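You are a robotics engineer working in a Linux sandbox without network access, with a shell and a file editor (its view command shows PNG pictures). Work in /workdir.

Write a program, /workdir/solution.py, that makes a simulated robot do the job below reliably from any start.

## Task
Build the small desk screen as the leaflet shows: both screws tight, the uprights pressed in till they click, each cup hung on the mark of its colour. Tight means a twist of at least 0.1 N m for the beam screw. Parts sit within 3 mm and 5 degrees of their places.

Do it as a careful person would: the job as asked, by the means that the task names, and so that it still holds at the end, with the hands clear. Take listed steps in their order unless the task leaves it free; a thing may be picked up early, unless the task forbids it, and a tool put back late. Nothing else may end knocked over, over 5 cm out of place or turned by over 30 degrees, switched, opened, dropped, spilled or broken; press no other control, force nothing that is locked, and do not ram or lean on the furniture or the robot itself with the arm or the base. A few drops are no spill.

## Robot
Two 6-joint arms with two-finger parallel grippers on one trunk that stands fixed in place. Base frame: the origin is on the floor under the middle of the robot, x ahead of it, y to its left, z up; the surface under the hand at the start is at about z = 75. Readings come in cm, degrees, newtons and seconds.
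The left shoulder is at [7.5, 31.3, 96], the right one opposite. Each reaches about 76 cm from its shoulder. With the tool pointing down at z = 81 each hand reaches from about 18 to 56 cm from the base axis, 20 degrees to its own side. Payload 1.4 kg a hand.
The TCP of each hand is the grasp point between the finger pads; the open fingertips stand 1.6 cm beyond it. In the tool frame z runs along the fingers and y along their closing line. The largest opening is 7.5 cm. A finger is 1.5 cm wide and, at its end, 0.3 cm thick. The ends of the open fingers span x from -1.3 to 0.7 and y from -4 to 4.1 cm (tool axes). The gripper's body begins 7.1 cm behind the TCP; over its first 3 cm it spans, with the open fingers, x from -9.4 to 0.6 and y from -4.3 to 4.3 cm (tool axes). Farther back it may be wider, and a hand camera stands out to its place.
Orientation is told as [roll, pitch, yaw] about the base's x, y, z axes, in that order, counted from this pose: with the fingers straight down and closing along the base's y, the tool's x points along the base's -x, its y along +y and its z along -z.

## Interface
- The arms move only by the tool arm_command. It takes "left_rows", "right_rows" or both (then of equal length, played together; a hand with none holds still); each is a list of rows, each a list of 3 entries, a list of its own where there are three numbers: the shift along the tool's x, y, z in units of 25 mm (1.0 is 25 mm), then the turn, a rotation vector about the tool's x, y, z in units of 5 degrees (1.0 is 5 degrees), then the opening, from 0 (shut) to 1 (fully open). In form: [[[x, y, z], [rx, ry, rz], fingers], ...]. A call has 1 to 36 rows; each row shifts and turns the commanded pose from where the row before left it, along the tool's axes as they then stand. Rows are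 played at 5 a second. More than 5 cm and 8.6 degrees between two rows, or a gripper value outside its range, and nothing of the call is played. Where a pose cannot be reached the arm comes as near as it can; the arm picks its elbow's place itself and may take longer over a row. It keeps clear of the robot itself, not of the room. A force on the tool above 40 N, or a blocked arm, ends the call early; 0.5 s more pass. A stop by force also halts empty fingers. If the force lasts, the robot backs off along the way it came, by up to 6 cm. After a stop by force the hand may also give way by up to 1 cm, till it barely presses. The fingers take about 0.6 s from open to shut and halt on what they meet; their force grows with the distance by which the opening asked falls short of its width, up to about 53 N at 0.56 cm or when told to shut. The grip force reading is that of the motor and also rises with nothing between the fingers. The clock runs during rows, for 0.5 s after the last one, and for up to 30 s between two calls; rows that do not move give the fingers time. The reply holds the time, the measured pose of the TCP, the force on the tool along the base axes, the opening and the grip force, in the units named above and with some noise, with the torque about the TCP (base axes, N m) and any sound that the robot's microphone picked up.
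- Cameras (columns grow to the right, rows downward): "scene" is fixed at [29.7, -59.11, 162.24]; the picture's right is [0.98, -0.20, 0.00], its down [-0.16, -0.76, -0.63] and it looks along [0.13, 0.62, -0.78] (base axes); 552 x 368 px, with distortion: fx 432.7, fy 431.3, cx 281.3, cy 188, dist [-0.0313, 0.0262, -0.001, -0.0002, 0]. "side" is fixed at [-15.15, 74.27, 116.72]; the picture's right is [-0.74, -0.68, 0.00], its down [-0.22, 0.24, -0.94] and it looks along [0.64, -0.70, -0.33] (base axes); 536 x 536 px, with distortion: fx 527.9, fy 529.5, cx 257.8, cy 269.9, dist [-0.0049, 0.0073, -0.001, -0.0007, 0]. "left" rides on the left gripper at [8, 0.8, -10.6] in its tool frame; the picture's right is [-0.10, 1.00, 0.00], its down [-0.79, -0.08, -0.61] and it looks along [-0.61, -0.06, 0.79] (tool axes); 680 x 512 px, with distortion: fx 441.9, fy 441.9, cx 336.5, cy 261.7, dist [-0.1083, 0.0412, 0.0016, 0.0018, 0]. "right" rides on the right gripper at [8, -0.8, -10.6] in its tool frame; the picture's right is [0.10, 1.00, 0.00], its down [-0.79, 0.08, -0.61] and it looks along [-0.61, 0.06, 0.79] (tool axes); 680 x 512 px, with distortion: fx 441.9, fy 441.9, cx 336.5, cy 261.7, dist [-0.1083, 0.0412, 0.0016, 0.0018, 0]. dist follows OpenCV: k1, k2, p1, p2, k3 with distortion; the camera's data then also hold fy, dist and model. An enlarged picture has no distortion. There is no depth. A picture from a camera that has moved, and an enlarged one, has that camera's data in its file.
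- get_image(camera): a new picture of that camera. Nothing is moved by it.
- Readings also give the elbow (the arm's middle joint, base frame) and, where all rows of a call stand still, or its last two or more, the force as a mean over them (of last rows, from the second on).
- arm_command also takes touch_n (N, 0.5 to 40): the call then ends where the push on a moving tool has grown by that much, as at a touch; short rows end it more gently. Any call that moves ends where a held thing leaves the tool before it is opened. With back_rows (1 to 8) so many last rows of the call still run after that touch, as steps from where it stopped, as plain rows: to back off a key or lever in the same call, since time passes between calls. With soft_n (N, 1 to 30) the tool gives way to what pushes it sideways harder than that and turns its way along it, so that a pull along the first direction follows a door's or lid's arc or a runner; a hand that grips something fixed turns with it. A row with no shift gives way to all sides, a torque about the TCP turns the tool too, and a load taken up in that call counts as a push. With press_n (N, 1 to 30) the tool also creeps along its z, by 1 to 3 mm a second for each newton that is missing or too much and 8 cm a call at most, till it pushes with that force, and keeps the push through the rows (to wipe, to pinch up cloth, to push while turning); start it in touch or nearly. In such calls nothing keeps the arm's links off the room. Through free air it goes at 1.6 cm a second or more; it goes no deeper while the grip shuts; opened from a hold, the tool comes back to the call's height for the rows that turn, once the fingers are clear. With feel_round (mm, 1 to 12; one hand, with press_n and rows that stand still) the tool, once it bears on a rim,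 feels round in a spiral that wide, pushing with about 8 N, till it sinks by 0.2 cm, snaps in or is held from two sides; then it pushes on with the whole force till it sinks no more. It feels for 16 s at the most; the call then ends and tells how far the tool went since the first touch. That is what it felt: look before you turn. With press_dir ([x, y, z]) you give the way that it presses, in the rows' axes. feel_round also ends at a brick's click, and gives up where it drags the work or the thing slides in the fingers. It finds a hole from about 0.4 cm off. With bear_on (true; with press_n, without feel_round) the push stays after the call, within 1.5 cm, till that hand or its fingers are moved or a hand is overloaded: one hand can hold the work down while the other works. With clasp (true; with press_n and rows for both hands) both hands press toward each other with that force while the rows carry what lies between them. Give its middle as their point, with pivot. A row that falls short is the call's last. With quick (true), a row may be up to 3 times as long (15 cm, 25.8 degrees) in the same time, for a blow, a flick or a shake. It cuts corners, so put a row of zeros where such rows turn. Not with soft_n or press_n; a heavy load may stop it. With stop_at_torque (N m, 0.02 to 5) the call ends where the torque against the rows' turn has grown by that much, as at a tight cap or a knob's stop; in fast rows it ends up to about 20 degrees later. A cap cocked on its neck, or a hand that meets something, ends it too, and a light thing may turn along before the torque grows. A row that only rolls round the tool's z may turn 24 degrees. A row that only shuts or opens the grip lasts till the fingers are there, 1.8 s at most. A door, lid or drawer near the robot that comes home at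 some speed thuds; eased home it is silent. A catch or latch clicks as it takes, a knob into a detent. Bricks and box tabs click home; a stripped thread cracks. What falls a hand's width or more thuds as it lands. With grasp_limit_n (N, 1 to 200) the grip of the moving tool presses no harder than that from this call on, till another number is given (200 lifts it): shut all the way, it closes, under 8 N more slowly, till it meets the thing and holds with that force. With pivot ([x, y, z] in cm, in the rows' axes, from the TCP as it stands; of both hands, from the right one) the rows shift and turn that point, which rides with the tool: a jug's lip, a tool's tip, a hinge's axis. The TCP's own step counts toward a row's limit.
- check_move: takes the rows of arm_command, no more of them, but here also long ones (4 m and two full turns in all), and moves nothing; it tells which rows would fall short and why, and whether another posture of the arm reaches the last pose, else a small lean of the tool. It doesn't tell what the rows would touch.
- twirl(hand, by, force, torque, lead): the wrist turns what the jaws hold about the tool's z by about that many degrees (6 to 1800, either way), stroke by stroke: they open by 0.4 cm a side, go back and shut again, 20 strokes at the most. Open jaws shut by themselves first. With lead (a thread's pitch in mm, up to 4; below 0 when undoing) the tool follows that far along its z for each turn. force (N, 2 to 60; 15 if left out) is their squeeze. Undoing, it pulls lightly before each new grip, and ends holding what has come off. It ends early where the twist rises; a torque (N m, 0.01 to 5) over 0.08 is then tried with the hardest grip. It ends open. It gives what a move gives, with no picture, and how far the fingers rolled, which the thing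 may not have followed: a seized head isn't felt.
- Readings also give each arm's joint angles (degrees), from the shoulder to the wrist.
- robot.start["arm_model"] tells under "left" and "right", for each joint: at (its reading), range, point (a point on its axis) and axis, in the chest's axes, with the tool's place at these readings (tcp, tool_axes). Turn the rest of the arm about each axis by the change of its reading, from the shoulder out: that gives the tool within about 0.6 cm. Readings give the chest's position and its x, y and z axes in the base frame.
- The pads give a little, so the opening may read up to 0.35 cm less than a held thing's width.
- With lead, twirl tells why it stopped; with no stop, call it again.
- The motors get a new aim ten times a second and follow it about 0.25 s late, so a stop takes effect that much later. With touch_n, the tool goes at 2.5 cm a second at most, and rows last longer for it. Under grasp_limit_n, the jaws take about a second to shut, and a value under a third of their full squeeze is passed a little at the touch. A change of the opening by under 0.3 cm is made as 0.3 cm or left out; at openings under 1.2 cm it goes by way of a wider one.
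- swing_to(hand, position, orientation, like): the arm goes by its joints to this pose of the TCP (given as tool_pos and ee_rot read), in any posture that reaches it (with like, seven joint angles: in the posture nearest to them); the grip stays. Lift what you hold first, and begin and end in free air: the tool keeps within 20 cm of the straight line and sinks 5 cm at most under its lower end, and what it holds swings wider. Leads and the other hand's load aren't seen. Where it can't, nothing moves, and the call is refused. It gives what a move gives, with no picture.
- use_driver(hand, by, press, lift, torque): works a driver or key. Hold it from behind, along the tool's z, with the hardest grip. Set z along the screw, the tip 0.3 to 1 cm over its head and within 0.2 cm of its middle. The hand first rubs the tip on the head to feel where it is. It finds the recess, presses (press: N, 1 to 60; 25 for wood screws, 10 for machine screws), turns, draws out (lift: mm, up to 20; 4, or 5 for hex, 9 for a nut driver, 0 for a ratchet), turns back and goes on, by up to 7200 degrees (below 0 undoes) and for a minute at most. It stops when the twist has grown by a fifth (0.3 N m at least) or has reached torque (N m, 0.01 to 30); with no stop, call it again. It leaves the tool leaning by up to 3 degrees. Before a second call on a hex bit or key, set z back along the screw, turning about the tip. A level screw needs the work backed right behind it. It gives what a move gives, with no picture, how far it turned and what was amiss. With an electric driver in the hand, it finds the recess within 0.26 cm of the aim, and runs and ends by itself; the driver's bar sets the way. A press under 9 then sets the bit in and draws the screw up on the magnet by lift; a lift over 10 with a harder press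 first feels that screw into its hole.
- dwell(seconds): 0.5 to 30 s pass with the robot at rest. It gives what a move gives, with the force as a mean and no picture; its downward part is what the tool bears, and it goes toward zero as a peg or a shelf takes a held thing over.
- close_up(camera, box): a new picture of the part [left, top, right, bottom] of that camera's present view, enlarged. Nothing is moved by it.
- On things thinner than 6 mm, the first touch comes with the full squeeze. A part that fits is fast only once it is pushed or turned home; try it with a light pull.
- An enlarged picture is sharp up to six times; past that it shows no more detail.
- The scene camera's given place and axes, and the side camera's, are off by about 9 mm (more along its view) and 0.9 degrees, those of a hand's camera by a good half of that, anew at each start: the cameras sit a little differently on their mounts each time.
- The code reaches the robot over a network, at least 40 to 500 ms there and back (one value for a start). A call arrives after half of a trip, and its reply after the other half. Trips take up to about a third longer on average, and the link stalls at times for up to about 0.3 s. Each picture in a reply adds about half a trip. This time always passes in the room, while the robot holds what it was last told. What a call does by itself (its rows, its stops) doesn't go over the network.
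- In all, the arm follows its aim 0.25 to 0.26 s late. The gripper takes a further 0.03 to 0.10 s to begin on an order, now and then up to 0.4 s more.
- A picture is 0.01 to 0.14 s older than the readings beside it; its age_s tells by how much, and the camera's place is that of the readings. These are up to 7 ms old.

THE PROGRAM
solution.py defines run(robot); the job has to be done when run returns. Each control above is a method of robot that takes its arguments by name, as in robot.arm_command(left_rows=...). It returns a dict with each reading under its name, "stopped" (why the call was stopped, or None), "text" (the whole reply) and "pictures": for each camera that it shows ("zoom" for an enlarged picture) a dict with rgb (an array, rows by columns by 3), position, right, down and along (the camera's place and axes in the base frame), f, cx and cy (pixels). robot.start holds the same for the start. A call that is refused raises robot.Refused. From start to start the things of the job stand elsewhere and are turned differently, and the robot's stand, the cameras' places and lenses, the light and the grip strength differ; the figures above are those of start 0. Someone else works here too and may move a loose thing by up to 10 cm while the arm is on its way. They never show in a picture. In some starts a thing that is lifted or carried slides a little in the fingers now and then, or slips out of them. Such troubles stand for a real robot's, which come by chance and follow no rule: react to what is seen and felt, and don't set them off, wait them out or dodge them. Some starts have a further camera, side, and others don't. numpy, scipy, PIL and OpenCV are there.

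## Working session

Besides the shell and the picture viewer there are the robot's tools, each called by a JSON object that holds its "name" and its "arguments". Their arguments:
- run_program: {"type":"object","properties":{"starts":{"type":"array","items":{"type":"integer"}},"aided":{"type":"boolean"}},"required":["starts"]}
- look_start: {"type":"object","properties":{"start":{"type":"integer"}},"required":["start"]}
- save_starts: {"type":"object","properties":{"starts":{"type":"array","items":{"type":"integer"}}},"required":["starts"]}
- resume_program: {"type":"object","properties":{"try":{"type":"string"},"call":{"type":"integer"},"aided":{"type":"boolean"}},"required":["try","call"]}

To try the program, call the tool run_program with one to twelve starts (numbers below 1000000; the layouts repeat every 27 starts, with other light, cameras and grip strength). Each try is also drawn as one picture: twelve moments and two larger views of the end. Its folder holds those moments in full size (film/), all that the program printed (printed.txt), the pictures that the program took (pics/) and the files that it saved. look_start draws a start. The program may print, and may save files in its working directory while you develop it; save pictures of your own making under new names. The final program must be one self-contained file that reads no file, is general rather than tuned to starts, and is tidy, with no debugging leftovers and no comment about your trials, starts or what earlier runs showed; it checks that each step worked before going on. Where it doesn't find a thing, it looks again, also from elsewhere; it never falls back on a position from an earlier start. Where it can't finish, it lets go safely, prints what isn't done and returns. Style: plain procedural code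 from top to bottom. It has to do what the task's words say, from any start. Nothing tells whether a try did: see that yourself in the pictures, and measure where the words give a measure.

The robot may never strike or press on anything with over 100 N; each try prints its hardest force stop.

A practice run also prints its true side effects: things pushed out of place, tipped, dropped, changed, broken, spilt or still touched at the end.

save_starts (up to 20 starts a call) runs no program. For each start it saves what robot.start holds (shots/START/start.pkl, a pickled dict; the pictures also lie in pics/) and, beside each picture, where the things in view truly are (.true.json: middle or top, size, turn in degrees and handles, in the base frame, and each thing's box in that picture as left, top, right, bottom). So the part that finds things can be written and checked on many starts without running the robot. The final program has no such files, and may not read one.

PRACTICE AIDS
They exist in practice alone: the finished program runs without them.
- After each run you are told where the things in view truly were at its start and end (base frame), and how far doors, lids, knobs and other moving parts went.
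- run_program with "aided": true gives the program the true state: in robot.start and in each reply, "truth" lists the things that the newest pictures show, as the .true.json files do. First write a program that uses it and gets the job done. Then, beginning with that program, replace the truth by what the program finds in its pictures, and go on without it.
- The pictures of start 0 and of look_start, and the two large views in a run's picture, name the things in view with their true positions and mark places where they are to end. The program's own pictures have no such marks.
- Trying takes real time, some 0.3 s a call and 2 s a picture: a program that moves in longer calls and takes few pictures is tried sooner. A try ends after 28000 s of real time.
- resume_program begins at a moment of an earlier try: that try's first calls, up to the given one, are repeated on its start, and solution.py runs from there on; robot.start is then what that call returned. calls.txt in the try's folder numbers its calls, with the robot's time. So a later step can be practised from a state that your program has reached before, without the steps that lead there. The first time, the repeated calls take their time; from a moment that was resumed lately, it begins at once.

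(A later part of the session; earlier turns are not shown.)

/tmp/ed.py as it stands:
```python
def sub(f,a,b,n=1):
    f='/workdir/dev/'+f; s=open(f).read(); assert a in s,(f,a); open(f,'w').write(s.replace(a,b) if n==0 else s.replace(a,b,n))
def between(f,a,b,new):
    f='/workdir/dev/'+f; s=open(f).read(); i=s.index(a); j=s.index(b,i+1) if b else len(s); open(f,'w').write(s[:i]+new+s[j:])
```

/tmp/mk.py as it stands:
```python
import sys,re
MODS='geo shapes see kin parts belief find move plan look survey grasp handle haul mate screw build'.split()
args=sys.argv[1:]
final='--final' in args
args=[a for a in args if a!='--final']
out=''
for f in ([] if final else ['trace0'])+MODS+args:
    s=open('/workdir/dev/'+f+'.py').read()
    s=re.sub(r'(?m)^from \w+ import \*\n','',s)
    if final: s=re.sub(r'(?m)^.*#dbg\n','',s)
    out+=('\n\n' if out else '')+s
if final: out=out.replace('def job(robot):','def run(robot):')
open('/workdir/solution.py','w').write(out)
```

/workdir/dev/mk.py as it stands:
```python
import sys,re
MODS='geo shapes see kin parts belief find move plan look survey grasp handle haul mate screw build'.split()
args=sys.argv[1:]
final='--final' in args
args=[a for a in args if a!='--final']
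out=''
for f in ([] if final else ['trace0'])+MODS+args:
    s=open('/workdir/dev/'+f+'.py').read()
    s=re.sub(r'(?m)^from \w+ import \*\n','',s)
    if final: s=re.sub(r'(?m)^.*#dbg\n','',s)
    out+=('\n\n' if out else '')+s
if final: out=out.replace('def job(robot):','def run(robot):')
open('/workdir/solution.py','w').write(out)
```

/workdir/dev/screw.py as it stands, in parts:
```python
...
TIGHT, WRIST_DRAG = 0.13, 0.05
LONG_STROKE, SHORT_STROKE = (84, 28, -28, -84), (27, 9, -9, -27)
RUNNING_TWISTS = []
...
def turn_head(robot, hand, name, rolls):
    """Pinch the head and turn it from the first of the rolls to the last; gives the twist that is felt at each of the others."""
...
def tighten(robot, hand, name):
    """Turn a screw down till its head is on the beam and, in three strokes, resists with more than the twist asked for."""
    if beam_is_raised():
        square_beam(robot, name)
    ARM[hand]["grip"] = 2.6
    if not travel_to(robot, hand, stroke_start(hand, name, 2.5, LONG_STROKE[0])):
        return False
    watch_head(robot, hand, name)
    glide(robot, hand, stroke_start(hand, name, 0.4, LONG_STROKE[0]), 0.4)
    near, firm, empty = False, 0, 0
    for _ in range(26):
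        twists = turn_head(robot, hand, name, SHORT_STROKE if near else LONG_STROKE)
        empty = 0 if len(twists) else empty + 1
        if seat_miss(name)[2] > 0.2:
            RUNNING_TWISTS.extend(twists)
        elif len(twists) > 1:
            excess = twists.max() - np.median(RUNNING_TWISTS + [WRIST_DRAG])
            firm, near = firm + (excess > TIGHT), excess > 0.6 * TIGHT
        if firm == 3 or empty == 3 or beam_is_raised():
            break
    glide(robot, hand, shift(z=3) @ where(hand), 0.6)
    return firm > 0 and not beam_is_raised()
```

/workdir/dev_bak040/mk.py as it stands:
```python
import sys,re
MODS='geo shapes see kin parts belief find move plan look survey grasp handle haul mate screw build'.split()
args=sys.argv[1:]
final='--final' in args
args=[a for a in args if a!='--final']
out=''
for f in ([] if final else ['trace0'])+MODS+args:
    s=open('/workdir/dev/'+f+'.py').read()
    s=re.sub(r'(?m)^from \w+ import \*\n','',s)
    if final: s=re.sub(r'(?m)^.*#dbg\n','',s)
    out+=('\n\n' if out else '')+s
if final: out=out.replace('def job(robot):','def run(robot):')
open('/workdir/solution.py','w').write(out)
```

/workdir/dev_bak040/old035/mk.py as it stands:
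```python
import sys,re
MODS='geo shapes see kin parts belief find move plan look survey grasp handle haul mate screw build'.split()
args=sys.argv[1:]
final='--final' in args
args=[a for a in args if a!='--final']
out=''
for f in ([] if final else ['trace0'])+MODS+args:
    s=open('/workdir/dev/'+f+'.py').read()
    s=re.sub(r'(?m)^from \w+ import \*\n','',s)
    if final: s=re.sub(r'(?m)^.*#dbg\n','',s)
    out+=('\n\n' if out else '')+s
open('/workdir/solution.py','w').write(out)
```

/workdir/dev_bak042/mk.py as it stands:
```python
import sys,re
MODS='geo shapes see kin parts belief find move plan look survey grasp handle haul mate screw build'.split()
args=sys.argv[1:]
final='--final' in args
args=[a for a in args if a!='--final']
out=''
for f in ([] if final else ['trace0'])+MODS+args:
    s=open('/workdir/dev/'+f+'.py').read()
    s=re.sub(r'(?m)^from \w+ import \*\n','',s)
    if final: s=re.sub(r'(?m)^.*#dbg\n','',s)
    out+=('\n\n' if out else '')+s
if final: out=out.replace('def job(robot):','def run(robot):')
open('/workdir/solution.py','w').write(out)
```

View /tmp/leaf_all.png

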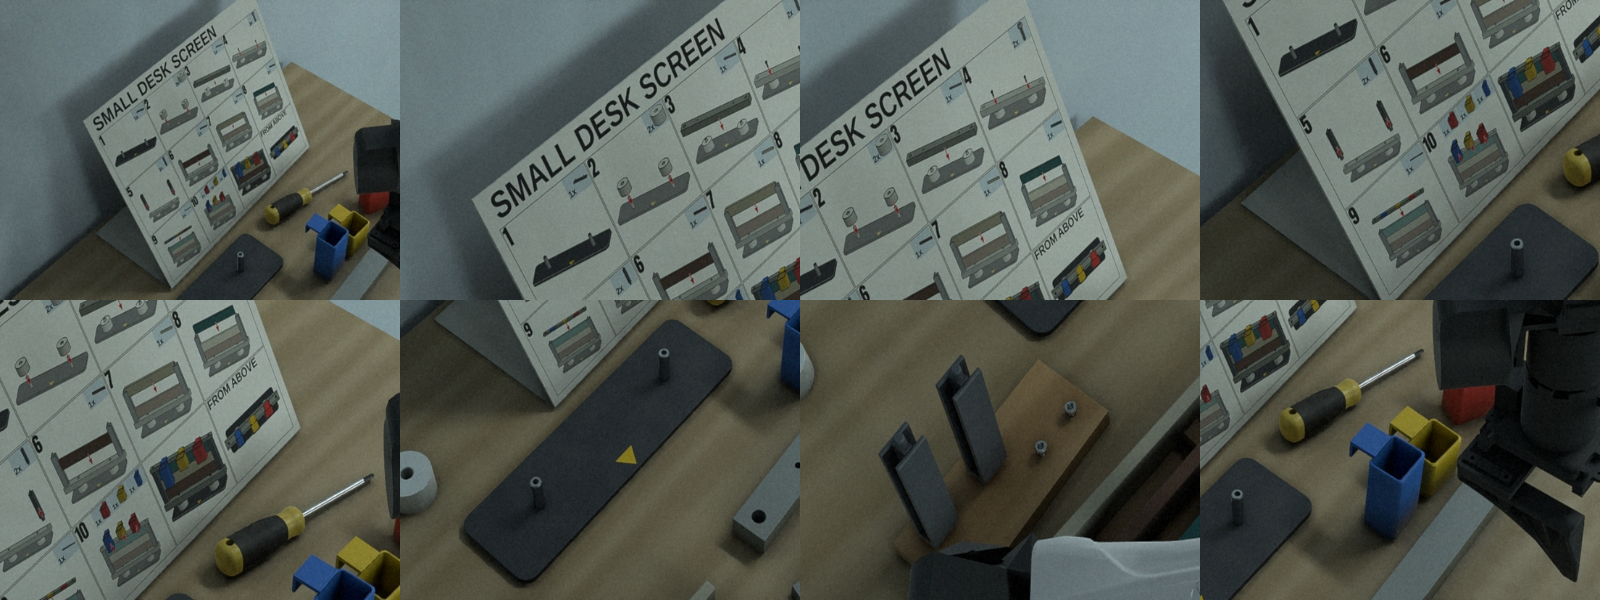

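```bash
cd /workdir/dev; cat > /tmp/e.py <<'EOF'
import ed
ed.sub('screw.py','LONG_STROKE, SHORT_STROKE = (84, 28, -28, -84), (27, 9, -9, -27)','LONG_STROKE, SHORT_STROKE = np.array([84, 28, -28, -84]), np.array([84, 66, 48, 30])')
ed.sub('screw.py','''    """Turn a screw down till its head is on the beam and, in three strokes, resists with more than the twist asked for."""''',
'''    """Turn a screw down till its head is on the beam and, in three strokes, resists with more than the twist asked for.

    Where the fingers slip off the low head, they next take it from another side.
    """''')
ed.sub('screw.py','''    for _ in range(26):
        twists = turn_head(robot, hand, name, SHORT_STROKE if near else LONG_STROKE)
        empty = 0 if len(twists) else empty + 1
''','''    for _ in range(28):
        twists = turn_head(robot, hand, name, SHORT_STROKE - 28 * empty if near else LONG_STROKE)
        empty += not len(twists)
''')
ed.sub('screw.py','if firm == 3 or empty == 3 or','if firm == 3 or empty == 5 or')
EOF
PYTHONPATH=. python3 /tmp/e.py; cat see.py belief.py
```

```text
from shapes import *
# ---------------------------------------------------------------- fitting an outline to pictures

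DIRECTIONS = 12
SWELLING = 0.02


def make_view(picture):
    """A picture with its lens, and for each edge direction the distance to the nearest such edge."""
    rgb = picture["rgb"].astype(np.float32)
    level = np.log(cv2.GaussianBlur(rgb, (0, 0), 1.2) + 0.25 * rgb.mean() + 2)
    gx = cv2.Sobel(level, cv2.CV_32F, 1, 0, scale=1 / 8)
    gy = cv2.Sobel(level, cv2.CV_32F, 0, 1, scale=1 / 8)
    channel = (gx * gx + gy * gy).argmax(2)[..., None]
    gx, gy = np.take_along_axis(gx, channel, 2)[..., 0], np.take_along_axis(gy, channel, 2)[..., 0]
    floor = max(0.006, 2.2 * np.percentile(np.hypot(gx, gy)[::3, ::3], 35))
    edges = cv2.Canny((gx * 2e4).astype(np.int16), (gy * 2e4).astype(np.int16), floor * 2e4, floor * 4e4, L2gradient=True) > 0
    angle = np.arctan2(gy, gx) * DIRECTIONS / np.pi
    reach = [cv2.distanceTransform((~(edges & (abs(wrap(angle - k, DIRECTIONS)) < 1.1))).astype(np.uint8), cv2.DIST_L2, 3)
             for k in range(DIRECTIONS)]
    return {"smooth": cv2.GaussianBlur(rgb, (0, 0), 0.8), "reach": np.minimum(reach, 250).astype(np.uint8),
            "floor": floor, "dark": 0.25 * rgb.mean() + 2, "f": np.array([picture["f"], picture.get("fy", picture["f"])]),
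            "centre": np.array([picture["cx"], picture["cy"]]), "dist": np.array(picture.get("dist", np.zeros(5))),
            "size": np.array(rgb.shape[1::-1])}


def project(view, points):
    """Pixels of points given in the camera's axes."""
    k1, k2, p1, p2, _ = view["dist"]
    depth = np.maximum(points[..., 2], 0.5)
    x, y = np.clip(points[..., 0] / depth, -3, 3), np.clip(points[..., 1] / depth, -3, 3)
    rr = x * x + y * y
    bend = 1 + k1 * rr + k2 * rr * rr
    return np.stack([x * bend + 2 * p1 * x * y + p2 * (rr + 2 * x * x),
                     y * bend + p1 * (rr + 2 * y * y) + 2 * p2 * x * y], -1) * view["f"] + view["centre"]


def hidden(points, solids):
    """Which points a solid hides from the camera; solids are (pose, low corner, high corner, cuts)."""
    covered, length = np.zeros(len(points), bool), np.linalg.norm(points, axis=1)
    for T, low, high, cuts in solids:
        middle, size = apply(T, (low + high) / 2), np.linalg.norm(high - low) / 2
        along = np.clip(points @ middle / length, 0, length)
        near = np.flatnonzero((middle @ middle - along * (2 * points @ middle / length - along) < size ** 2) & ~covered)
        if len(near):
            planes = np.vstack([np.c_[np.eye(3), 0.02 - high], np.c_[-np.eye(3), low + 0.02], cuts]) @ inverse(T)
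            rate = points[near] @ planes[:, :3].T + 1e-12
            meet = -planes[:, 3] / rate
            enter, leave = np.where(rate < 0, meet, 0).max(1), np.where(rate > 0, meet, 1).min(1)
            covered[near] = (np.minimum(leave, 1) - np.maximum(enter, 0)) * length[near] > 0.15
    return covered


def in_picture(view, points, border=4):
    at = project(view, points)
    return (points[..., 2] > 3) & (at > border).all(-1) & (at < view["size"] - 1 - border).all(-1)


def visible_edges(view, outline, T, solids, spacing=4.0, border=4):
    """Edge points of an outline at pose T (in the camera's axes) that the picture should show."""
    rows = outline["edges"]
    eye = inverse(T)[:3, 3]
    sight = eye - rows[:, :3]
    distance = np.linalg.norm(sight, axis=1)
    sight /= distance[:, None]
    across = np.cross(rows[:, 3:6], sight)
    pixels = STEP * view["f"][0] * np.linalg.norm(across, axis=1) / distance
    stride = np.minimum(2 ** np.ceil(np.log2(np.maximum(spacing / (pixels + 1e-6), 1))), 32)
    first, second = (rows[:, 6:9] * sight).sum(1), (rows[:, 9:12] * sight).sum(1)
    round_side = ~rows[:, 6:9].any(1)
    keep = (rows[:, 14] % stride == 0) & (round_side | (np.maximum(first, second) > 0.04))
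    corner = unit(rows[:, 6:9] + rows[:, 9:12])
    rim = round_side | (np.minimum(first, second) < 0)
    out = unit(across) * np.where((across * corner).sum(1) < 0, -1, 1)[:, None]
    nearness = np.clip(rows[:, 12] / (distance * np.linalg.norm(across, axis=1) + 1e-6), -0.9, 0.9)[:, None]
    out = np.sqrt(1 - nearness ** 2) * out + nearness * np.cross(unit(across), rows[:, 3:6])
    out = (np.where(rim[:, None], out, corner) * np.where(rows[:, 12:13] < 0, -1, 1))[keep]
    rows, rim = rows[keep], rim[keep]
    local = rows[:, :3] + abs(rows[:, 12:13]) * out
    points = apply(T, local)
    keep = in_picture(view, points, border)
    keep[keep] = ~hidden(points[keep], [(T,) + s for s in outline["solids"]] + solids)
    weight = rows[:, 13] * np.where(rim | (rows[:, 12] < 0.05), 1.0, 0.3)
    return {"local": local[keep], "tangent": rows[keep, 3:6], "out": out[keep], "weight": weight[keep]}


def edge_pixels(view, edges, T):
    """Where the edge points fall, their normals there, and how the pixels follow a small motion of T."""
    local, R = edges["local"], T[:3, :3]
    points = apply(T, local)
    at = project(view, points)
    along = unit(project(view, points + 0.01 * edges["tangent"] @ R.T) - at)
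    moves = np.concatenate([np.broadcast_to(np.eye(3), (len(local), 3, 3)),
                            np.radians(np.cross(np.eye(3), local[:, None, :]))], 1) @ R.T
    slope = (project(view, points[:, None, :] + 0.001 * moves) - at[:, None, :]) / 0.001
    return at, np.c_[-along[:, 1], along[:, 0]], slope, points[:, 2]


def edge_misses(view, at, normal):
    """Distance from each pixel to the nearest edge of the picture that runs the same way."""
    direction = np.round(np.arctan2(normal[..., 1], normal[..., 0]) * DIRECTIONS / np.pi).astype(int) % DIRECTIONS
    u, v = np.moveaxis(np.clip(at + 0.5, 0, view["size"] - 1).astype(int), -1, 0)
    return view["reach"][direction, v, u].astype(np.float32)


def telling_weights(weight, rows, cover):
    """Weights that sum to one, half of them going by how much each point alone tells about the pose."""
    spread = np.linalg.inv(rows.T @ (rows * weight[:, None]) + np.linalg.inv(cover))
    leverage = weight * (rows @ spread * rows).sum(1)
    return (weight / weight.sum() + leverage / leverage.sum()) / 2


def search_pose(views, outline, T, cover, solids, rng):
    """Try many poses round T, spread as its covariance says, and narrow in on the best."""
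    root, tables = np.linalg.cholesky(cover + 1e-9 * np.eye(6)), []
    for number, view in enumerate(views):
        edges = visible_edges(view, outline, T, solids, 8.0 if number else 5.0)
        at, normal, slope, depth = edge_pixels(view, edges, T)
        slope = np.einsum("ij,nik->njk", root, slope).reshape(-1, 12)
        tables.append(np.c_[at, normal, slope, edges["weight"], np.maximum(1.3, 0.03 * view["f"][0] / depth), 0 * depth + number])
    table = np.vstack(tables).astype(np.float32)
    if len(table) < 8:
        return T
    slope = table[:, 4:16].reshape(-1, 6, 2) / table[:, 17, None, None]
    spread = np.sqrt((slope ** 2).sum((1, 2)).mean())
    if spread < 0.8:
        return T
    weight = telling_weights(table[:, 16], (slope * table[:, None, 2:4]).sum(2), np.eye(6) / 10)
    pick, weight = np.unique(np.searchsorted(np.cumsum(weight), (np.arange(320) + 0.5) / 321), return_counts=True)
    table, slope, weight = table[pick], slope[pick], weight / 320
    axes, sizes, _ = np.linalg.svd(slope.transpose(1, 0, 2).reshape(6, -1) / np.sqrt(len(pick)), full_matrices=False)
    tries = rng.normal(size=(3000, 6)) * 1.2
    for width in np.geomspace(max(spread / 4, 1.5), 1, 7):
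        moved = table[:, :2] + np.tensordot(tries.astype(np.float32), slope, (1, 1)) * table[:, 17:18]
        misses = np.hstack([edge_misses(view, moved[:, table[:, 18] == number], table[table[:, 18] == number, 2:4])
                            for number, view in enumerate(views)])
        score = (1 / (1 + (misses / width / table[:, 17]) ** 2)) @ weight - 0.004 * (tries ** 2).sum(1)
        best = tries[np.argsort(-score)[:60]]
        steps = np.minimum(0.6, width / (sizes + 1e-6)) * rng.normal(size=(900, 6)) * rng.uniform(0.2, 1, (900, 1))
        tries = np.vstack([best, best[(rng.random(900) ** 2 * 60).astype(int)] + steps @ axes.T])
    return T @ nudge(root @ best[0])


def find_edges(view, at, normal, reach):
    """For each point, the offset along its normal of the likeliest edge, and whether there is one."""
    offsets = np.arange(-2 * reach - 3, 2 * reach + 3.1) / 2
    along = np.c_[normal[:, 1], -normal[:, 0]]
    strip = at[:, None, :] + offsets[None, :, None] * normal[:, None, :]
    profile = sum(cv2.remap(view["smooth"], (strip + k * along[:, None, :]).astype(np.float32), None, cv2.INTER_CUBIC,
                            borderMode=cv2.BORDER_REPLICATE) for k in (-1.5, 0, 1.5)) / 3
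    slope = np.linalg.norm(profile[:, 4:] - profile[:, :-4], axis=2) / 2 / np.sqrt(3)
    contrast = slope / (profile[:, 2:-2].mean(2) + view["dark"]) / view["floor"]
    before, here, after = slope[:, :-2], slope[:, 1:-1], slope[:, 2:]
    peak = (here >= before) & (here > after) & (contrast[:, 1:-1] > 0.8)
    place = offsets[3:-3] + 0.25 * (before - after) / np.minimum(before - 2 * here + after, -1e-6)
    merit = peak * np.minimum(contrast[:, 1:-1], 6) ** 0.5 * np.exp(-0.5 * (offsets[3:-3] / (0.5 * reach)) ** 2)
    best, index = merit.argmax(1), np.arange(len(at))
    return place[index, best], peak[index, best], np.minimum(contrast[:, 1:-1][index, best] / 3, 1)


def measure_edges(view, edges, T, reach):
    """A table of edge points: how each follows the pose and a swelling of the thing, its offset, its weight in the fit,
    its weight in the outline and whether it was found."""
    at, normal, slope, depth = edge_pixels(view, edges, T)
    scale = view["f"][0] / depth
    offset, there, sharp = find_edges(view, at, normal, int(reach * np.clip(np.median(scale) / 40, 1, 2)))
    rows = np.einsum("nik,nk->ni", slope, normal)
    error = np.hypot(0.35, 0.012 * scale)
    width = np.maximum(0.4 * reach, 2 * error)
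    weight = edges["weight"] * there * sharp / (1 + (offset / width) ** 2) ** 2 / error ** 2 * np.minimum(0.25, 3.3 / scale)
    found = there & (abs(offset) < np.maximum(1.2, 2.5 * error))
    return np.c_[rows, (rows[:, :3] * edges["out"]).sum(1), offset, weight, edges["weight"], found]


def refine_pose(views, outline, T, prior, cover, solids):
    """Pull the outline onto the edges of pictures taken from one place.

    Gives the pose, what the pictures say about it (a matrix and a vector of information),
    the share of the outline that was found, and the number of points looked for.
    """
    belief = np.linalg.inv(cover + 1e-9 * np.eye(6))
    for stage, reach in enumerate((4, 4, 3, 2, 2)):
        if stage in (0, 2):
            shown = [(view, visible_edges(view, outline, T, solids)) for view in views]
        tables = [measure_edges(view, edges, T, reach) for view, edges in shown if len(edges["local"]) > 3]
        if not tables:
            return prior, np.zeros((6, 6)), np.zeros(6), 0.0, 0
        table = np.vstack(tables)
        sums = table[:, :7].T @ (table[:, :8] * table[:, 8:9])
        sums = sums[:6] - np.outer(sums[:6, 6], sums[6]) / (sums[6, 6] + 1 / SWELLING ** 2)
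        matrix, vector = sums[:, :6], sums[:, 7]
        step = np.linalg.solve(matrix + belief, vector + belief @ gap(T, prior))
        T, vector = T @ nudge(step), vector - matrix @ step
    share = telling_weights(table[:, 9], table[:, :6], np.diag(np.repeat([0.05, 0.4], 3) ** 2)) @ table[:, 10]
    return T, matrix, vector, share, len(table)
from parts import *
# ---------------------------------------------------------------- what the robot believes
# One Kalman filter holds the errors of both arms and the place of every thing. A place is told
# in the axes of the thing's carrier: the room (None), a hand, or another thing.

PLAY = np.array([0.16, 0.04, 0.03, 0.04, 0.11, 0.1])
SLACK = np.array([0.1, 0.05, 0.06, 0.09, 0.09, 0.09])
ARM_DOUBT = {"offset": [0.3, 0.5, 0.5, 1.8, 1.8, 2.2], "base": [0.9, 0.4, 0.2, 0.2, 0.45, 0.1],
             "mount": [0.36, 0.36, 0.48, 0.3, 0.3, 0.3], "slack": SLACK}
KEYS = [(hand, part) for hand in HANDS for part in ARM_DOUBT] + list(SHAPES) + ["group"]
SLOT = {key: slice(6 * i, 6 * i + 6) for i, key in enumerate(KEYS)}
COVER = np.zeros((6 * len(KEYS), 6 * len(KEYS)))
ARM, PLACE, CARRIER = {}, {}, {}
RANDOM = np.random.default_rng(1)


def read_joints(reply, hand):
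    """The joint angles of a reply, sharpened by its finer reading of the tool's pose."""
    roll, pitch, yaw = reply[hand + "_ee_rot"]
    tool = pose(turn(Z, yaw) @ turn(Y, pitch) @ turn(X, roll) @ DOWN, reply[hand + "_tool_pos"])
    q, side = reply[hand + "_joint angles"], SIDE[hand]
    angles = np.array([-side * q[0], q[1], q[3], q[4], side * (q[5] - 90), side * q[6]])
    frames = link_frames(hand, angles)
    rates, weight = joint_rates(frames, frames[6]), 1 / np.repeat([0.012, 0.05], 3) ** 2
    return angles + np.linalg.solve(rates.T @ (rates * weight[:, None]) + np.eye(6) / 0.04 ** 2, rates.T @ (weight * gap(frames[6], tool)))


def joint_rates(frames, T):
    """How frame T moves, in its own axes, for one degree of each joint."""
    return np.array([carry_over(inverse(T) @ frame)[:, 3 + axis] for frame, axis in zip(frames, AXES)]).T


def begin_belief(reply):
    COVER[:] = 0
    PLACE.clear()
    CARRIER.clear()
    for hand in HANDS:
        ARM[hand] = {"read": read_joints(reply, hand), "width": reply[hand + "_opening"], "play": np.zeros(6),
                     "offset": np.array([0, 0.3, -0.15, 0, 0, 0]), "slack": np.zeros(6),
                     "base": nudge(np.array([0, 0, -0.17, 0, -1, 0])), "mount": camera_mount(hand)}
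        for part, doubt in ARM_DOUBT.items():
            loosen((hand, part), doubt)


def arm_base(hand):
    return shift(*BASE[hand]) @ ARM[hand]["base"] @ shift(*-BASE[hand])


def arm_frames(hand, read=None):
    """Where the links and the tool truly are at these joint readings."""
    arm = ARM[hand]
    read = arm["read"] if read is None else read
    frames = link_frames(hand, read + arm["offset"] + arm["slack"] + arm["play"] + sag(hand, read))
    return [arm_base(hand) @ frame for frame in frames]


def reading_for(hand, T):
    """The joint readings at which the tool truly is at T, and the degrees of room that the joints have there."""
    arm = ARM[hand]
    angles, stretch = joints_for(hand, inverse(arm_base(hand)) @ T)
    angles = angles - arm["offset"] - arm["slack"] - arm["play"]
    read = angles - sag(hand, angles - sag(hand, angles))
    return read, np.minimum(np.minimum(read - LOWEST, HIGHEST - read).min(-1), 15 * stretch)


def arm_has_moved(hand, read):
    """Take a new reading; the links lag in their play, and what was learnt of this posture fades."""
    arm, slot = ARM[hand], SLOT[hand, "slack"]
    change = read - arm["read"]
    arm["read"], arm["play"] = read, np.clip(arm["play"] - change, -PLAY, PLAY)
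    kept = np.exp(-abs(change).max() / 10 - np.minimum(abs(change), 0.5) * 10 * PLAY)
    arm["slack"] = arm["slack"] * kept
    COVER[slot] *= kept[:, None]
    COVER[:, slot] *= kept
    loosen((hand, "slack"), SLACK * np.sqrt(1 - kept ** 2))


def where(key):
    """The pose of a thing or a hand in the room."""
    if key is None or key in HANDS:
        return arm_frames(key)[6] if key else np.eye(4)
    return where(CARRIER[key]) @ PLACE[key]


def camera_pose(hand):
    return where(hand) @ ARM[hand]["mount"]


def error_rates(key):
    """How a thing or a hand moves, in the room's axes, with each of the filter's errors."""
    rates = np.zeros((6, len(COVER)))
    if key in HANDS:
        rates[:, SLOT[key, "offset"]] = rates[:, SLOT[key, "slack"]] = joint_rates(arm_frames(key), np.eye(4))
        rates[:, SLOT[key, "base"]] = carry_over(shift(*BASE[key]) @ ARM[key]["base"])
    elif key:
        rates = error_rates(CARRIER[key])
        rates[:, SLOT[key]] = carry_over(where(key))
    return rates


def relative_rates(name, carrier):
    return carry_over(inverse(where(name))) @ (error_rates(name) - error_rates(carrier))


def loosen(key, doubt):
    COVER[SLOT[key], SLOT[key]] += np.diag(np.square(doubt))


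def loosen_arms(degrees):
    for hand in HANDS:
        loosen((hand, "slack"), np.full(6, degrees))


def flat_slip(name, slide, twist):
    """The covariance of a thing's sliding and turning on what it stands on."""
    spread = np.kron(np.eye(2), where(name)[:3, :3].T) * [slide, slide, 0.01, 0.02, 0.02, twist]
    return spread @ spread.T


def grip_slip(name, slide, twist):
    """The covariance of a thing's sliding and turning between the fingers."""
    spread = carry_over(inverse(PLACE[name])) * [slide, slide / 5, slide, twist / 3, twist, twist / 5]
    return spread @ spread.T


def loosen_flat(name, slide, twist):
    COVER[SLOT[name], SLOT[name]] += flat_slip(name, slide, twist)


def loosen_grip(name, slide, twist):
    COVER[SLOT[name], SLOT[name]] += grip_slip(name, slide, twist)


def forget(name):
    COVER[SLOT[name]] = COVER[:, SLOT[name]] = 0
    PLACE.pop(name, None)
    CARRIER.pop(name, None)


def believe(name, carrier, place, doubt):
    forget(name)
    PLACE[name], CARRIER[name] = place, carrier
    loosen(name, doubt)


def attach(name, carrier):
    """From now on the thing rides with another carrier."""
    rates = relative_rates(name, carrier)
    PLACE[name], CARRIER[name] = inverse(where(carrier)) @ where(name), carrier
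    COVER[SLOT[name]] = rates @ COVER
    COVER[:, SLOT[name]] = COVER @ rates.T


def relabel(name, likeness):
    """Give a thing other axes, in which it looks the same."""
    rates, PLACE[name] = carry_over(inverse(likeness)), PLACE[name] @ likeness
    COVER[SLOT[name]] = rates @ COVER[SLOT[name]]
    COVER[:, SLOT[name]] = COVER[:, SLOT[name]] @ rates.T


def learn(rates, matrix, vector):
    """Take in a measurement, given as information about the motion that these rates describe."""
    spread = COVER @ rates.T
    gain = spread @ np.linalg.inv(np.eye(6) + matrix @ rates @ spread)
    change = gain @ vector
    COVER[:] -= gain @ matrix @ spread.T
    COVER[:] = (COVER + COVER.T) / 2
    for name in PLACE:
        PLACE[name] = PLACE[name] @ nudge(change[SLOT[name]])
    for hand, arm in ARM.items():
        for part in ("offset", "slack"):
            arm[part] = arm[part] + change[SLOT[hand, part]]
        for part in ("base", "mount"):
            arm[part] = arm[part] @ nudge(change[SLOT[hand, part]])


def suppose(name, carrier, place, doubt):
    """Take in that a thing is near this place on a carrier, as its fit or its support demands."""
    matrix = np.diag(1 / np.square(doubt))
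    learn(relative_rates(name, carrier), matrix, matrix @ gap(where(name), where(carrier) @ place))


def riders_of(name):
    return {other: PLACE[other] for other in PLACE if CARRIER[other] == name}


def held_by(hand):
    return next(iter(riders_of(hand)), None)
```

```bash
cd /workdir/dev; cat find.py
```

```text
from belief import *
# ---------------------------------------------------------------- finding and following things in pictures
# A colour is told against the table's: log red over green, log blue over green, log brightness,
# then how far its hue and its brightness may stray.

COLOURS = {"grey": (-0.16, 0.20, 0.12, 0.07, 0.35), "white": (-0.15, 0.23, 0.58, 0.07, 0.3), "dark": (-0.17, 0.27, -0.55, 0.08, 0.6),
           "teal": (-0.69, 0.24, 0, 0.2, 0.7), "brown": (0.13, 0.08, -0.13, 0.06, 0.5), "beige": (-0.09, 0.11, 0.44, 0.06, 0.3),
           "wood": (0.11, -0.11, 0.14, 0.07, 0.4), "blue": (-0.72, 0.77, 0.1, 0.3, 1), "yellow": (0.08, -1.1, 0.2, 0.5, 1),
           "red": (0.9, 0.14, 0.2, 0.35, 1), "slate": (-0.17, 0.25, -0.35, 0.09, 0.9)}
TABLE_TOP = np.array([[17, -55], [82, 68]])
FURNITURE = {"table": box((19, -90, 60), (100, 90, TABLE)), "shelf": box((-40, -70, 60), (14.5, 70, 90.5)),
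             "trunk": box((-40, -15, 60), (9, 15, 150)), "leaflet": box((67, -40, TABLE), (95, 11, 108)),
             "screwdriver": box((60, -44, TABLE), (70, -12, 78.3))}
GLIMPSES = {}
FIT_FLOOR = np.diag(np.repeat([0.008, 0.03], 3) ** 2)
END_ON_DOUBT = np.diag(np.square([0.5, 0.02, 0.4, 1, 1.5, 0.1]))


def solids_in_view(hand, skip=()):
    """Everything that may hide something, in the axes of this hand's camera."""
    solids = [solid for other in HANDS for solid in body_solids(arm_frames(other), ARM[other]["width"], other != hand)]
    for name in PLACE:
        if name not in skip:
            T = where(name)
            solids += [(T,) + solid for solid in SHAPES[name]["solids"]]
    to_camera = inverse(camera_pose(hand))
    return [(to_camera @ solid[0],) + solid[1:] for solid in solids]


def rays_through(view, pixels):
    lens = np.array([[view["f"][0], 0, view["centre"][0]], [0, view["f"][1], view["centre"][1]], [0, 0, 1]])
    flat = cv2.undistortPoints(np.asarray(pixels, float)[:, None, :], lens, view["dist"])[:, 0]
    return np.c_[flat, np.ones(len(flat))]


def points_at_height(camera, rays, height):
    rays = rays @ camera[:3, :3].T
    return camera[:3, 3] + rays * ((height - camera[2, 3]) / np.minimum(rays[:, 2], -0.05))[:, None]


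def on_table(points):
    return ((points[..., :2] > TABLE_TOP[0]) & (points[..., :2] < TABLE_TOP[1])).all(-1)


def bare_pixels(hand, view):
    """A mask, at a quarter of the size, of where no known thing stands before the table, and one of the table itself."""
    rows, columns = np.mgrid[2:view["size"][1]:4, 2:view["size"][0]:4]
    camera = camera_pose(hand)
    points = points_at_height(camera, rays_through(view, np.c_[columns.ravel(), rows.ravel()]), TABLE)
    furniture = [(inverse(camera),) + FURNITURE[key] for key in ("shelf", "leaflet")]
    bare = ~hidden(apply(inverse(camera), points), solids_in_view(hand) + furniture)
    return bare.reshape(rows.shape), (bare & on_table(points)).reshape(rows.shape)


def colour_shades(hand, view):
    """The picture's colours against the table's, at a quarter of the size."""
    level = np.log(cv2.blur(view["smooth"], (3, 3))[2::4, 2::4] + 3)
    shades = np.dstack([level[..., 0] - level[..., 1], level[..., 2] - level[..., 1], level.max(2)])
    table = bare_pixels(hand, view)[1]
    return shades - np.median(shades[table] if table.sum() > 200 else shades.reshape(-1, 3), axis=0)


def colour_match(shades, colour):
    red, blue, bright, hue_room, bright_room = COLOURS[colour]
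    miss = (((shades - (red, blue, bright)) / (hue_room, hue_room, bright_room)) ** 2).sum(-1)
    return 1 / (1 + (miss / 2) ** 2)


def quarter_lookup(image, at):
    u, v = np.moveaxis(np.clip(at / 4, 0, np.array(image.shape[1::-1]) - 1).astype(int), -1, 0)
    return image[v, u]


def pose_scores(view, bare, matches, outline, rows, poses, width):
    """How well edges and colours bear out each of many poses, given in the camera's axes."""
    R, p = poses[:, :3, :3].transpose(0, 2, 1), poses[:, None, :3, 3]
    sight = unit(-p @ poses[:, :3, :3] - rows[:, :3])
    round_side = ~rows[:, 6:9].any(1)
    facing = round_side | (np.maximum((sight * rows[:, 6:9]).sum(-1), (sight * rows[:, 9:12]).sum(-1)) > 0.04)
    out = np.where(round_side[:, None], unit(np.cross(rows[:, 3:6], sight)), unit(rows[:, 6:9] + rows[:, 9:12]))
    points, tangent = (rows[:, :3] + rows[:, 12:13] * out) @ R + p, rows[:, 3:6] @ R
    at = project(view, points)
    along = tangent[..., :2] * points[..., 2:] - points[..., :2] * tangent[..., 2:]
    near = 1 / (1 + (edge_misses(view, at, along[..., ::-1] * [-1, 1]) / width) ** 2)
    shown = ((at > 0) & (at < view["size"])).all(-1) & quarter_lookup(bare, at)
    weight = facing * abs(rows[:, 13])
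    edge_score = (np.where(shown, near, 0.35) * weight).sum(1) / weight.sum(1)
    colour_score = 0
    for colour, spots, share in outline["patches"]:
        at = project(view, spots @ R + p)
        shown = ((at > 0) & (at < view["size"])).all(-1) & quarter_lookup(bare, at)
        colour_score += share * np.where(shown, quarter_lookup(matches[colour], at), 0.3).mean(1)
    return edge_score * colour_score / sum(share for _, _, share in outline["patches"])


def likely_places(hand, view, shades, bare, name, rest):
    """The best few places for a thing that lies as the pose rest says, but anywhere and turned any way."""
    outline, camera = SHAPES[name], camera_pose(hand)
    matches = {colour: colour_match(shades, colour) * bare for colour, _, _ in outline["patches"]}
    colour, spots, _ = outline["patches"][0]
    pixels = np.argwhere(matches[colour] > 0.5)[:, ::-1] * 4 + 2
    if len(pixels) < 6:
        return []
    spots = apply(rest, spots[RANDOM.integers(len(spots), size=3000)])
    hits = points_at_height(camera, rays_through(view, pixels[RANDOM.integers(len(pixels), size=3000)]), spots[:, 2])
    yaws = RANDOM.uniform(-180, 180, 3000)
    guesses = np.c_[(hits - (flat_poses(np.c_[0 * hits[:, :2], yaws])[:, :3, :3] @ spots[..., None])[..., 0])[:, :2], yaws]
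    guesses = guesses[on_table(guesses)]
    if len(guesses) < 30:
        return []
    rows = outline["edges"][RANDOM.permutation(len(outline["edges"]))[:110]]
    length = np.ptp(apply(rest, rows[:, :3])[:, :2], axis=0).max()
    scores = pose_scores(view, bare, matches, outline, rows[:50], inverse(camera) @ flat_poses(guesses) @ rest, 10)
    guesses = guesses[np.argsort(-scores)[:24]]
    for stride, width in ((2, 8), (1.5, 6), (1, 5), (0.6, 4), (0.4, 3), (0.2, 3)):
        steps = RANDOM.normal(size=(24, 30, 3)) * RANDOM.uniform(0.1, 1, (24, 30, 3)) * stride * [max(1, length / 12), 1, 120 / length]
        steps[:, 0] = 0
        steps[..., :2] = steps[..., :2] @ flat_poses(guesses)[:, :2, :2].transpose(0, 2, 1)
        tries = guesses[:, None, :] + steps
        scores = pose_scores(view, bare, matches, outline, rows, inverse(camera) @ flat_poses(tries.reshape(-1, 3)) @ rest, width)
        scores = scores.reshape(24, 30)
        guesses, scores = tries[np.arange(24), scores.argmax(1)], scores.max(1)
    best = []
    for k in np.argsort(-scores):
        distinct = all(np.hypot(*(guesses[k] - other)[:2]) > 1.5 or abs(wrap(guesses[k][2] - other[2], outline["period"] or 1)) > 20 for other in best)
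        if scores[k] > max(0.2, 0.7 * scores.max()) and distinct:
            best.append(guesses[k])
    trace("   likely", name, scores.max(), best[:3])  #dbg
    return [flat_poses(guess) @ rest for guess in best[:3]]


def camera_rates(hand, name):
    rates = error_rates(hand)
    rates[:, SLOT[hand, "mount"]] = carry_over(camera_pose(hand))
    return carry_over(inverse(where(name))) @ (error_rates(name) - rates)


def softened(fit, doubt):
    """A fit whose information allows for errors of this covariance, which its pictures don't show."""
    factor = np.linalg.inv(np.eye(6) + fit["matrix"] @ doubt)
    return {**fit, "matrix": factor @ fit["matrix"], "vector": factor @ fit["vector"]}


def fit_outline(views, outline, expected, rates, solids, widening=0, floor=FIT_FLOOR):
    """Fit an outline to the pictures near where the filter expects it, without changing the filter."""
    cover = rates @ COVER @ rates.T + floor + widening
    T = search_pose(views, outline, expected, cover, solids, RANDOM)
    T, matrix, vector, share, count = refine_pose(views, outline, T, expected, cover, solids)
    move = gap(expected, T)
    return softened({"rates": rates, "matrix": matrix, "vector": vector + matrix @ move, "pose": T,
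                     "share": share, "count": count, "surprise": move @ np.linalg.solve(cover, move)}, floor)


def is_end_on(hand, name):
    """A hand's camera sees the slat in that hand end on, and can't tell its height or its tilt."""
    return name in SLATS and CARRIER[name] == hand


def fit_thing(hand, views, name, widening=0):
    """Fit a thing, as one piece with the parts that ride on it."""
    riders, expected = riders_of(name), inverse(camera_pose(hand)) @ where(name)
    floor = FIT_FLOOR * (6 if riders else 1) + END_ON_DOUBT * is_end_on(hand, name)
    return fit_outline(views, group_shape(name, riders), expected, camera_rates(hand, name), solids_in_view(hand, [name, *riders]), widening, floor)


def colour_fit(hand, view, shades, name, T):
    """For a thing at T (in the camera's axes): how well its worst patch has its colour, and whether all are in plain sight."""
    solids, matches, plain = solids_in_view(hand, [name]), [], True
    for colour, spots, _ in SHAPES[name]["patches"]:
        points = apply(T, spots)
        shown = in_picture(view, points, 8) & ~hidden(points, solids)
        plain &= shown.mean() > 0.7 and unit(points.mean(0)) @ camera_pose(hand)[2, :3] < -0.5
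        if shown.mean() > 0.3:
            matches.append(colour_match(quarter_lookup(shades, project(view, points[shown])), colour).mean())
    return min(matches, default=1.0), plain


def follow(hand, views, name, least=0.5, may_slip=False):
    """Correct the filter by what the pictures show of a thing; tells the share of its outline that was there.

    Where it may have slipped, in the fingers or on the table, a clearly better fit farther off is taken.
    """
    fit = fit_thing(hand, views, name)
    may_slip = may_slip and CARRIER[name] in (None, *HANDS) and not is_end_on(hand, name)
    if may_slip and fit["count"] >= 12 and (fit["share"] < 0.75 or fit["surprise"] > 25):
        slip = grip_slip(name, 0.6, 5) if CARRIER[name] else flat_slip(name, 0.8, 4)
        wide = max((fit_thing(hand, views, name, size * slip) for size in (0.1, 1)), key=lambda trial: trial["share"])
        if wide["count"] >= 20 and wide["share"] > max(0.67, 0.12 + fit["share"] * (fit["surprise"] < 40)):
            trace("  SLIPPED", hand, name, fit["share"], fit["surprise"], wide["share"], gap(inverse(camera_pose(hand)) @ where(name), wide["pose"]))  #dbg
            COVER[SLOT[name], SLOT[name]] += slip
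            loosen_arms(0.12)
            fit = wide
    good = fit["count"] >= 12 and fit["share"] >= least and fit["surprise"] < 40
    trace("   follow", hand, name, fit["count"], fit["share"], fit["surprise"], gap(inverse(camera_pose(hand)) @ where(name), fit["pose"]), "" if good else "REJECT") if fit["count"] else 0  #dbg
    if good:
        learn(fit["rates"], fit["matrix"], fit["vector"])
    return fit["share"] if good else 0.0


def follow_fingers(hand, view):
    """The fingers in a hand's own picture tell how its camera sits on the mount."""
    expected, rates = inverse(ARM[hand]["mount"]), np.zeros((6, len(COVER)))
    rates[:, SLOT[hand, "mount"]] = -carry_over(ARM[hand]["mount"])
    fit = fit_outline([view], finger_outline(hand, ARM[hand]["width"]), expected, rates, [])
    trace("   fingers", hand, fit["count"], fit["share"], fit["surprise"], gap(camera_mount(hand), inverse(fit["pose"])))  #dbg
    if fit["share"] > 0.5:
        fit = softened(fit, 25 * FIT_FLOOR)
        learn(rates, fit["matrix"], fit["vector"])


def believe_lying(name, place, may_lean):
    """Believe in a thing at about this place; one that has fallen may lean on another."""
    believe(name, None, place, np.zeros(6))
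    loosen_flat(name, 2.5, 5)
    if may_lean:
        size = np.ptp(SHAPES[name]["edges"][:, :3], axis=0)
        loosen(name, [0.3, 0.3, 0.5, min(12, 80 / size[1:].max()), min(12, 80 / size[::2].max()), 1])


def discover(hand, view, shades, name, rests):
    """Search a picture for a thing whose place is not known, and believe in it if outline and colours fit.

    A thing that fits but is not all in plain sight is only noted among the glimpses.
    """
    bare, best = bare_pixels(hand, view)[0], (0.55, None, None, False)
    places = [place for rest in rests for place in likely_places(hand, view, shades, bare, name, rest)]
    if name in CUPS and places:
        places += [places[0] @ shift(y=-HOOK / 2) @ spin(Z, angle) @ shift(y=HOOK / 2) for angle in (90, 180, 270)]
    for place in places:
        believe_lying(name, place, len(rests) > 1)
        rates, sight = camera_rates(hand, name), unit((inverse(place) @ camera_pose(hand))[:3, 3])
        across = np.zeros((6, 6))
        across[:3, :3] = (np.eye(3) - np.outer(sight, sight)) / 0.7 ** 2
        cover = rates @ COVER @ rates.T + FIT_FLOOR
        fit = fit_thing(hand, [view], name, np.linalg.inv(np.linalg.inv(cover) + across) - cover)
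        colour, plain = colour_fit(hand, view, shades, name, fit["pose"])
        merit = fit["share"] * min(1, 0.5 + colour) * (fit["surprise"] < 25) * (fit["count"] >= 10)
        trace("   discover", name, place[:2, 3], yaw_of(place), tilt_of(place), fit["count"], "share", fit["share"], "colour", colour, plain, fit["surprise"], "merit", merit)  #dbg
        sure = plain and fit["count"] > 20 and merit > 0.7 + 3 / fit["count"]
        best = max(best, (merit - 0.06 * (tilt_of(place) > 45), place, fit, sure), key=lambda entry: entry[0])
        forget(name)
    merit, place, fit, sure = best
    if sure:
        believe_lying(name, place, len(rests) > 1)
        learn(fit["rates"], fit["matrix"], fit["vector"])
    elif fit:
        GLIMPSES.setdefault(name, []).append((merit * fit["count"] ** 0.3, place))
```

```bash
cd /workdir/dev; python3 mk.py devrun x1; python3 -m py_compile /workdir/solution.py && grep -n "empty" /workdir/solution.py; df -h /workdir | tail -1
```

```text
2492:    near, firm, empty = False, 0, 0
2494:        twists = turn_head(robot, hand, name, SHORT_STROKE - 28 * empty if near else LONG_STROKE)
2495:        empty += not len(twists)
2501:        if firm == 3 or empty == 5 or beam_is_raised():
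/dev/vda        252G   18G   64G  23% /
```

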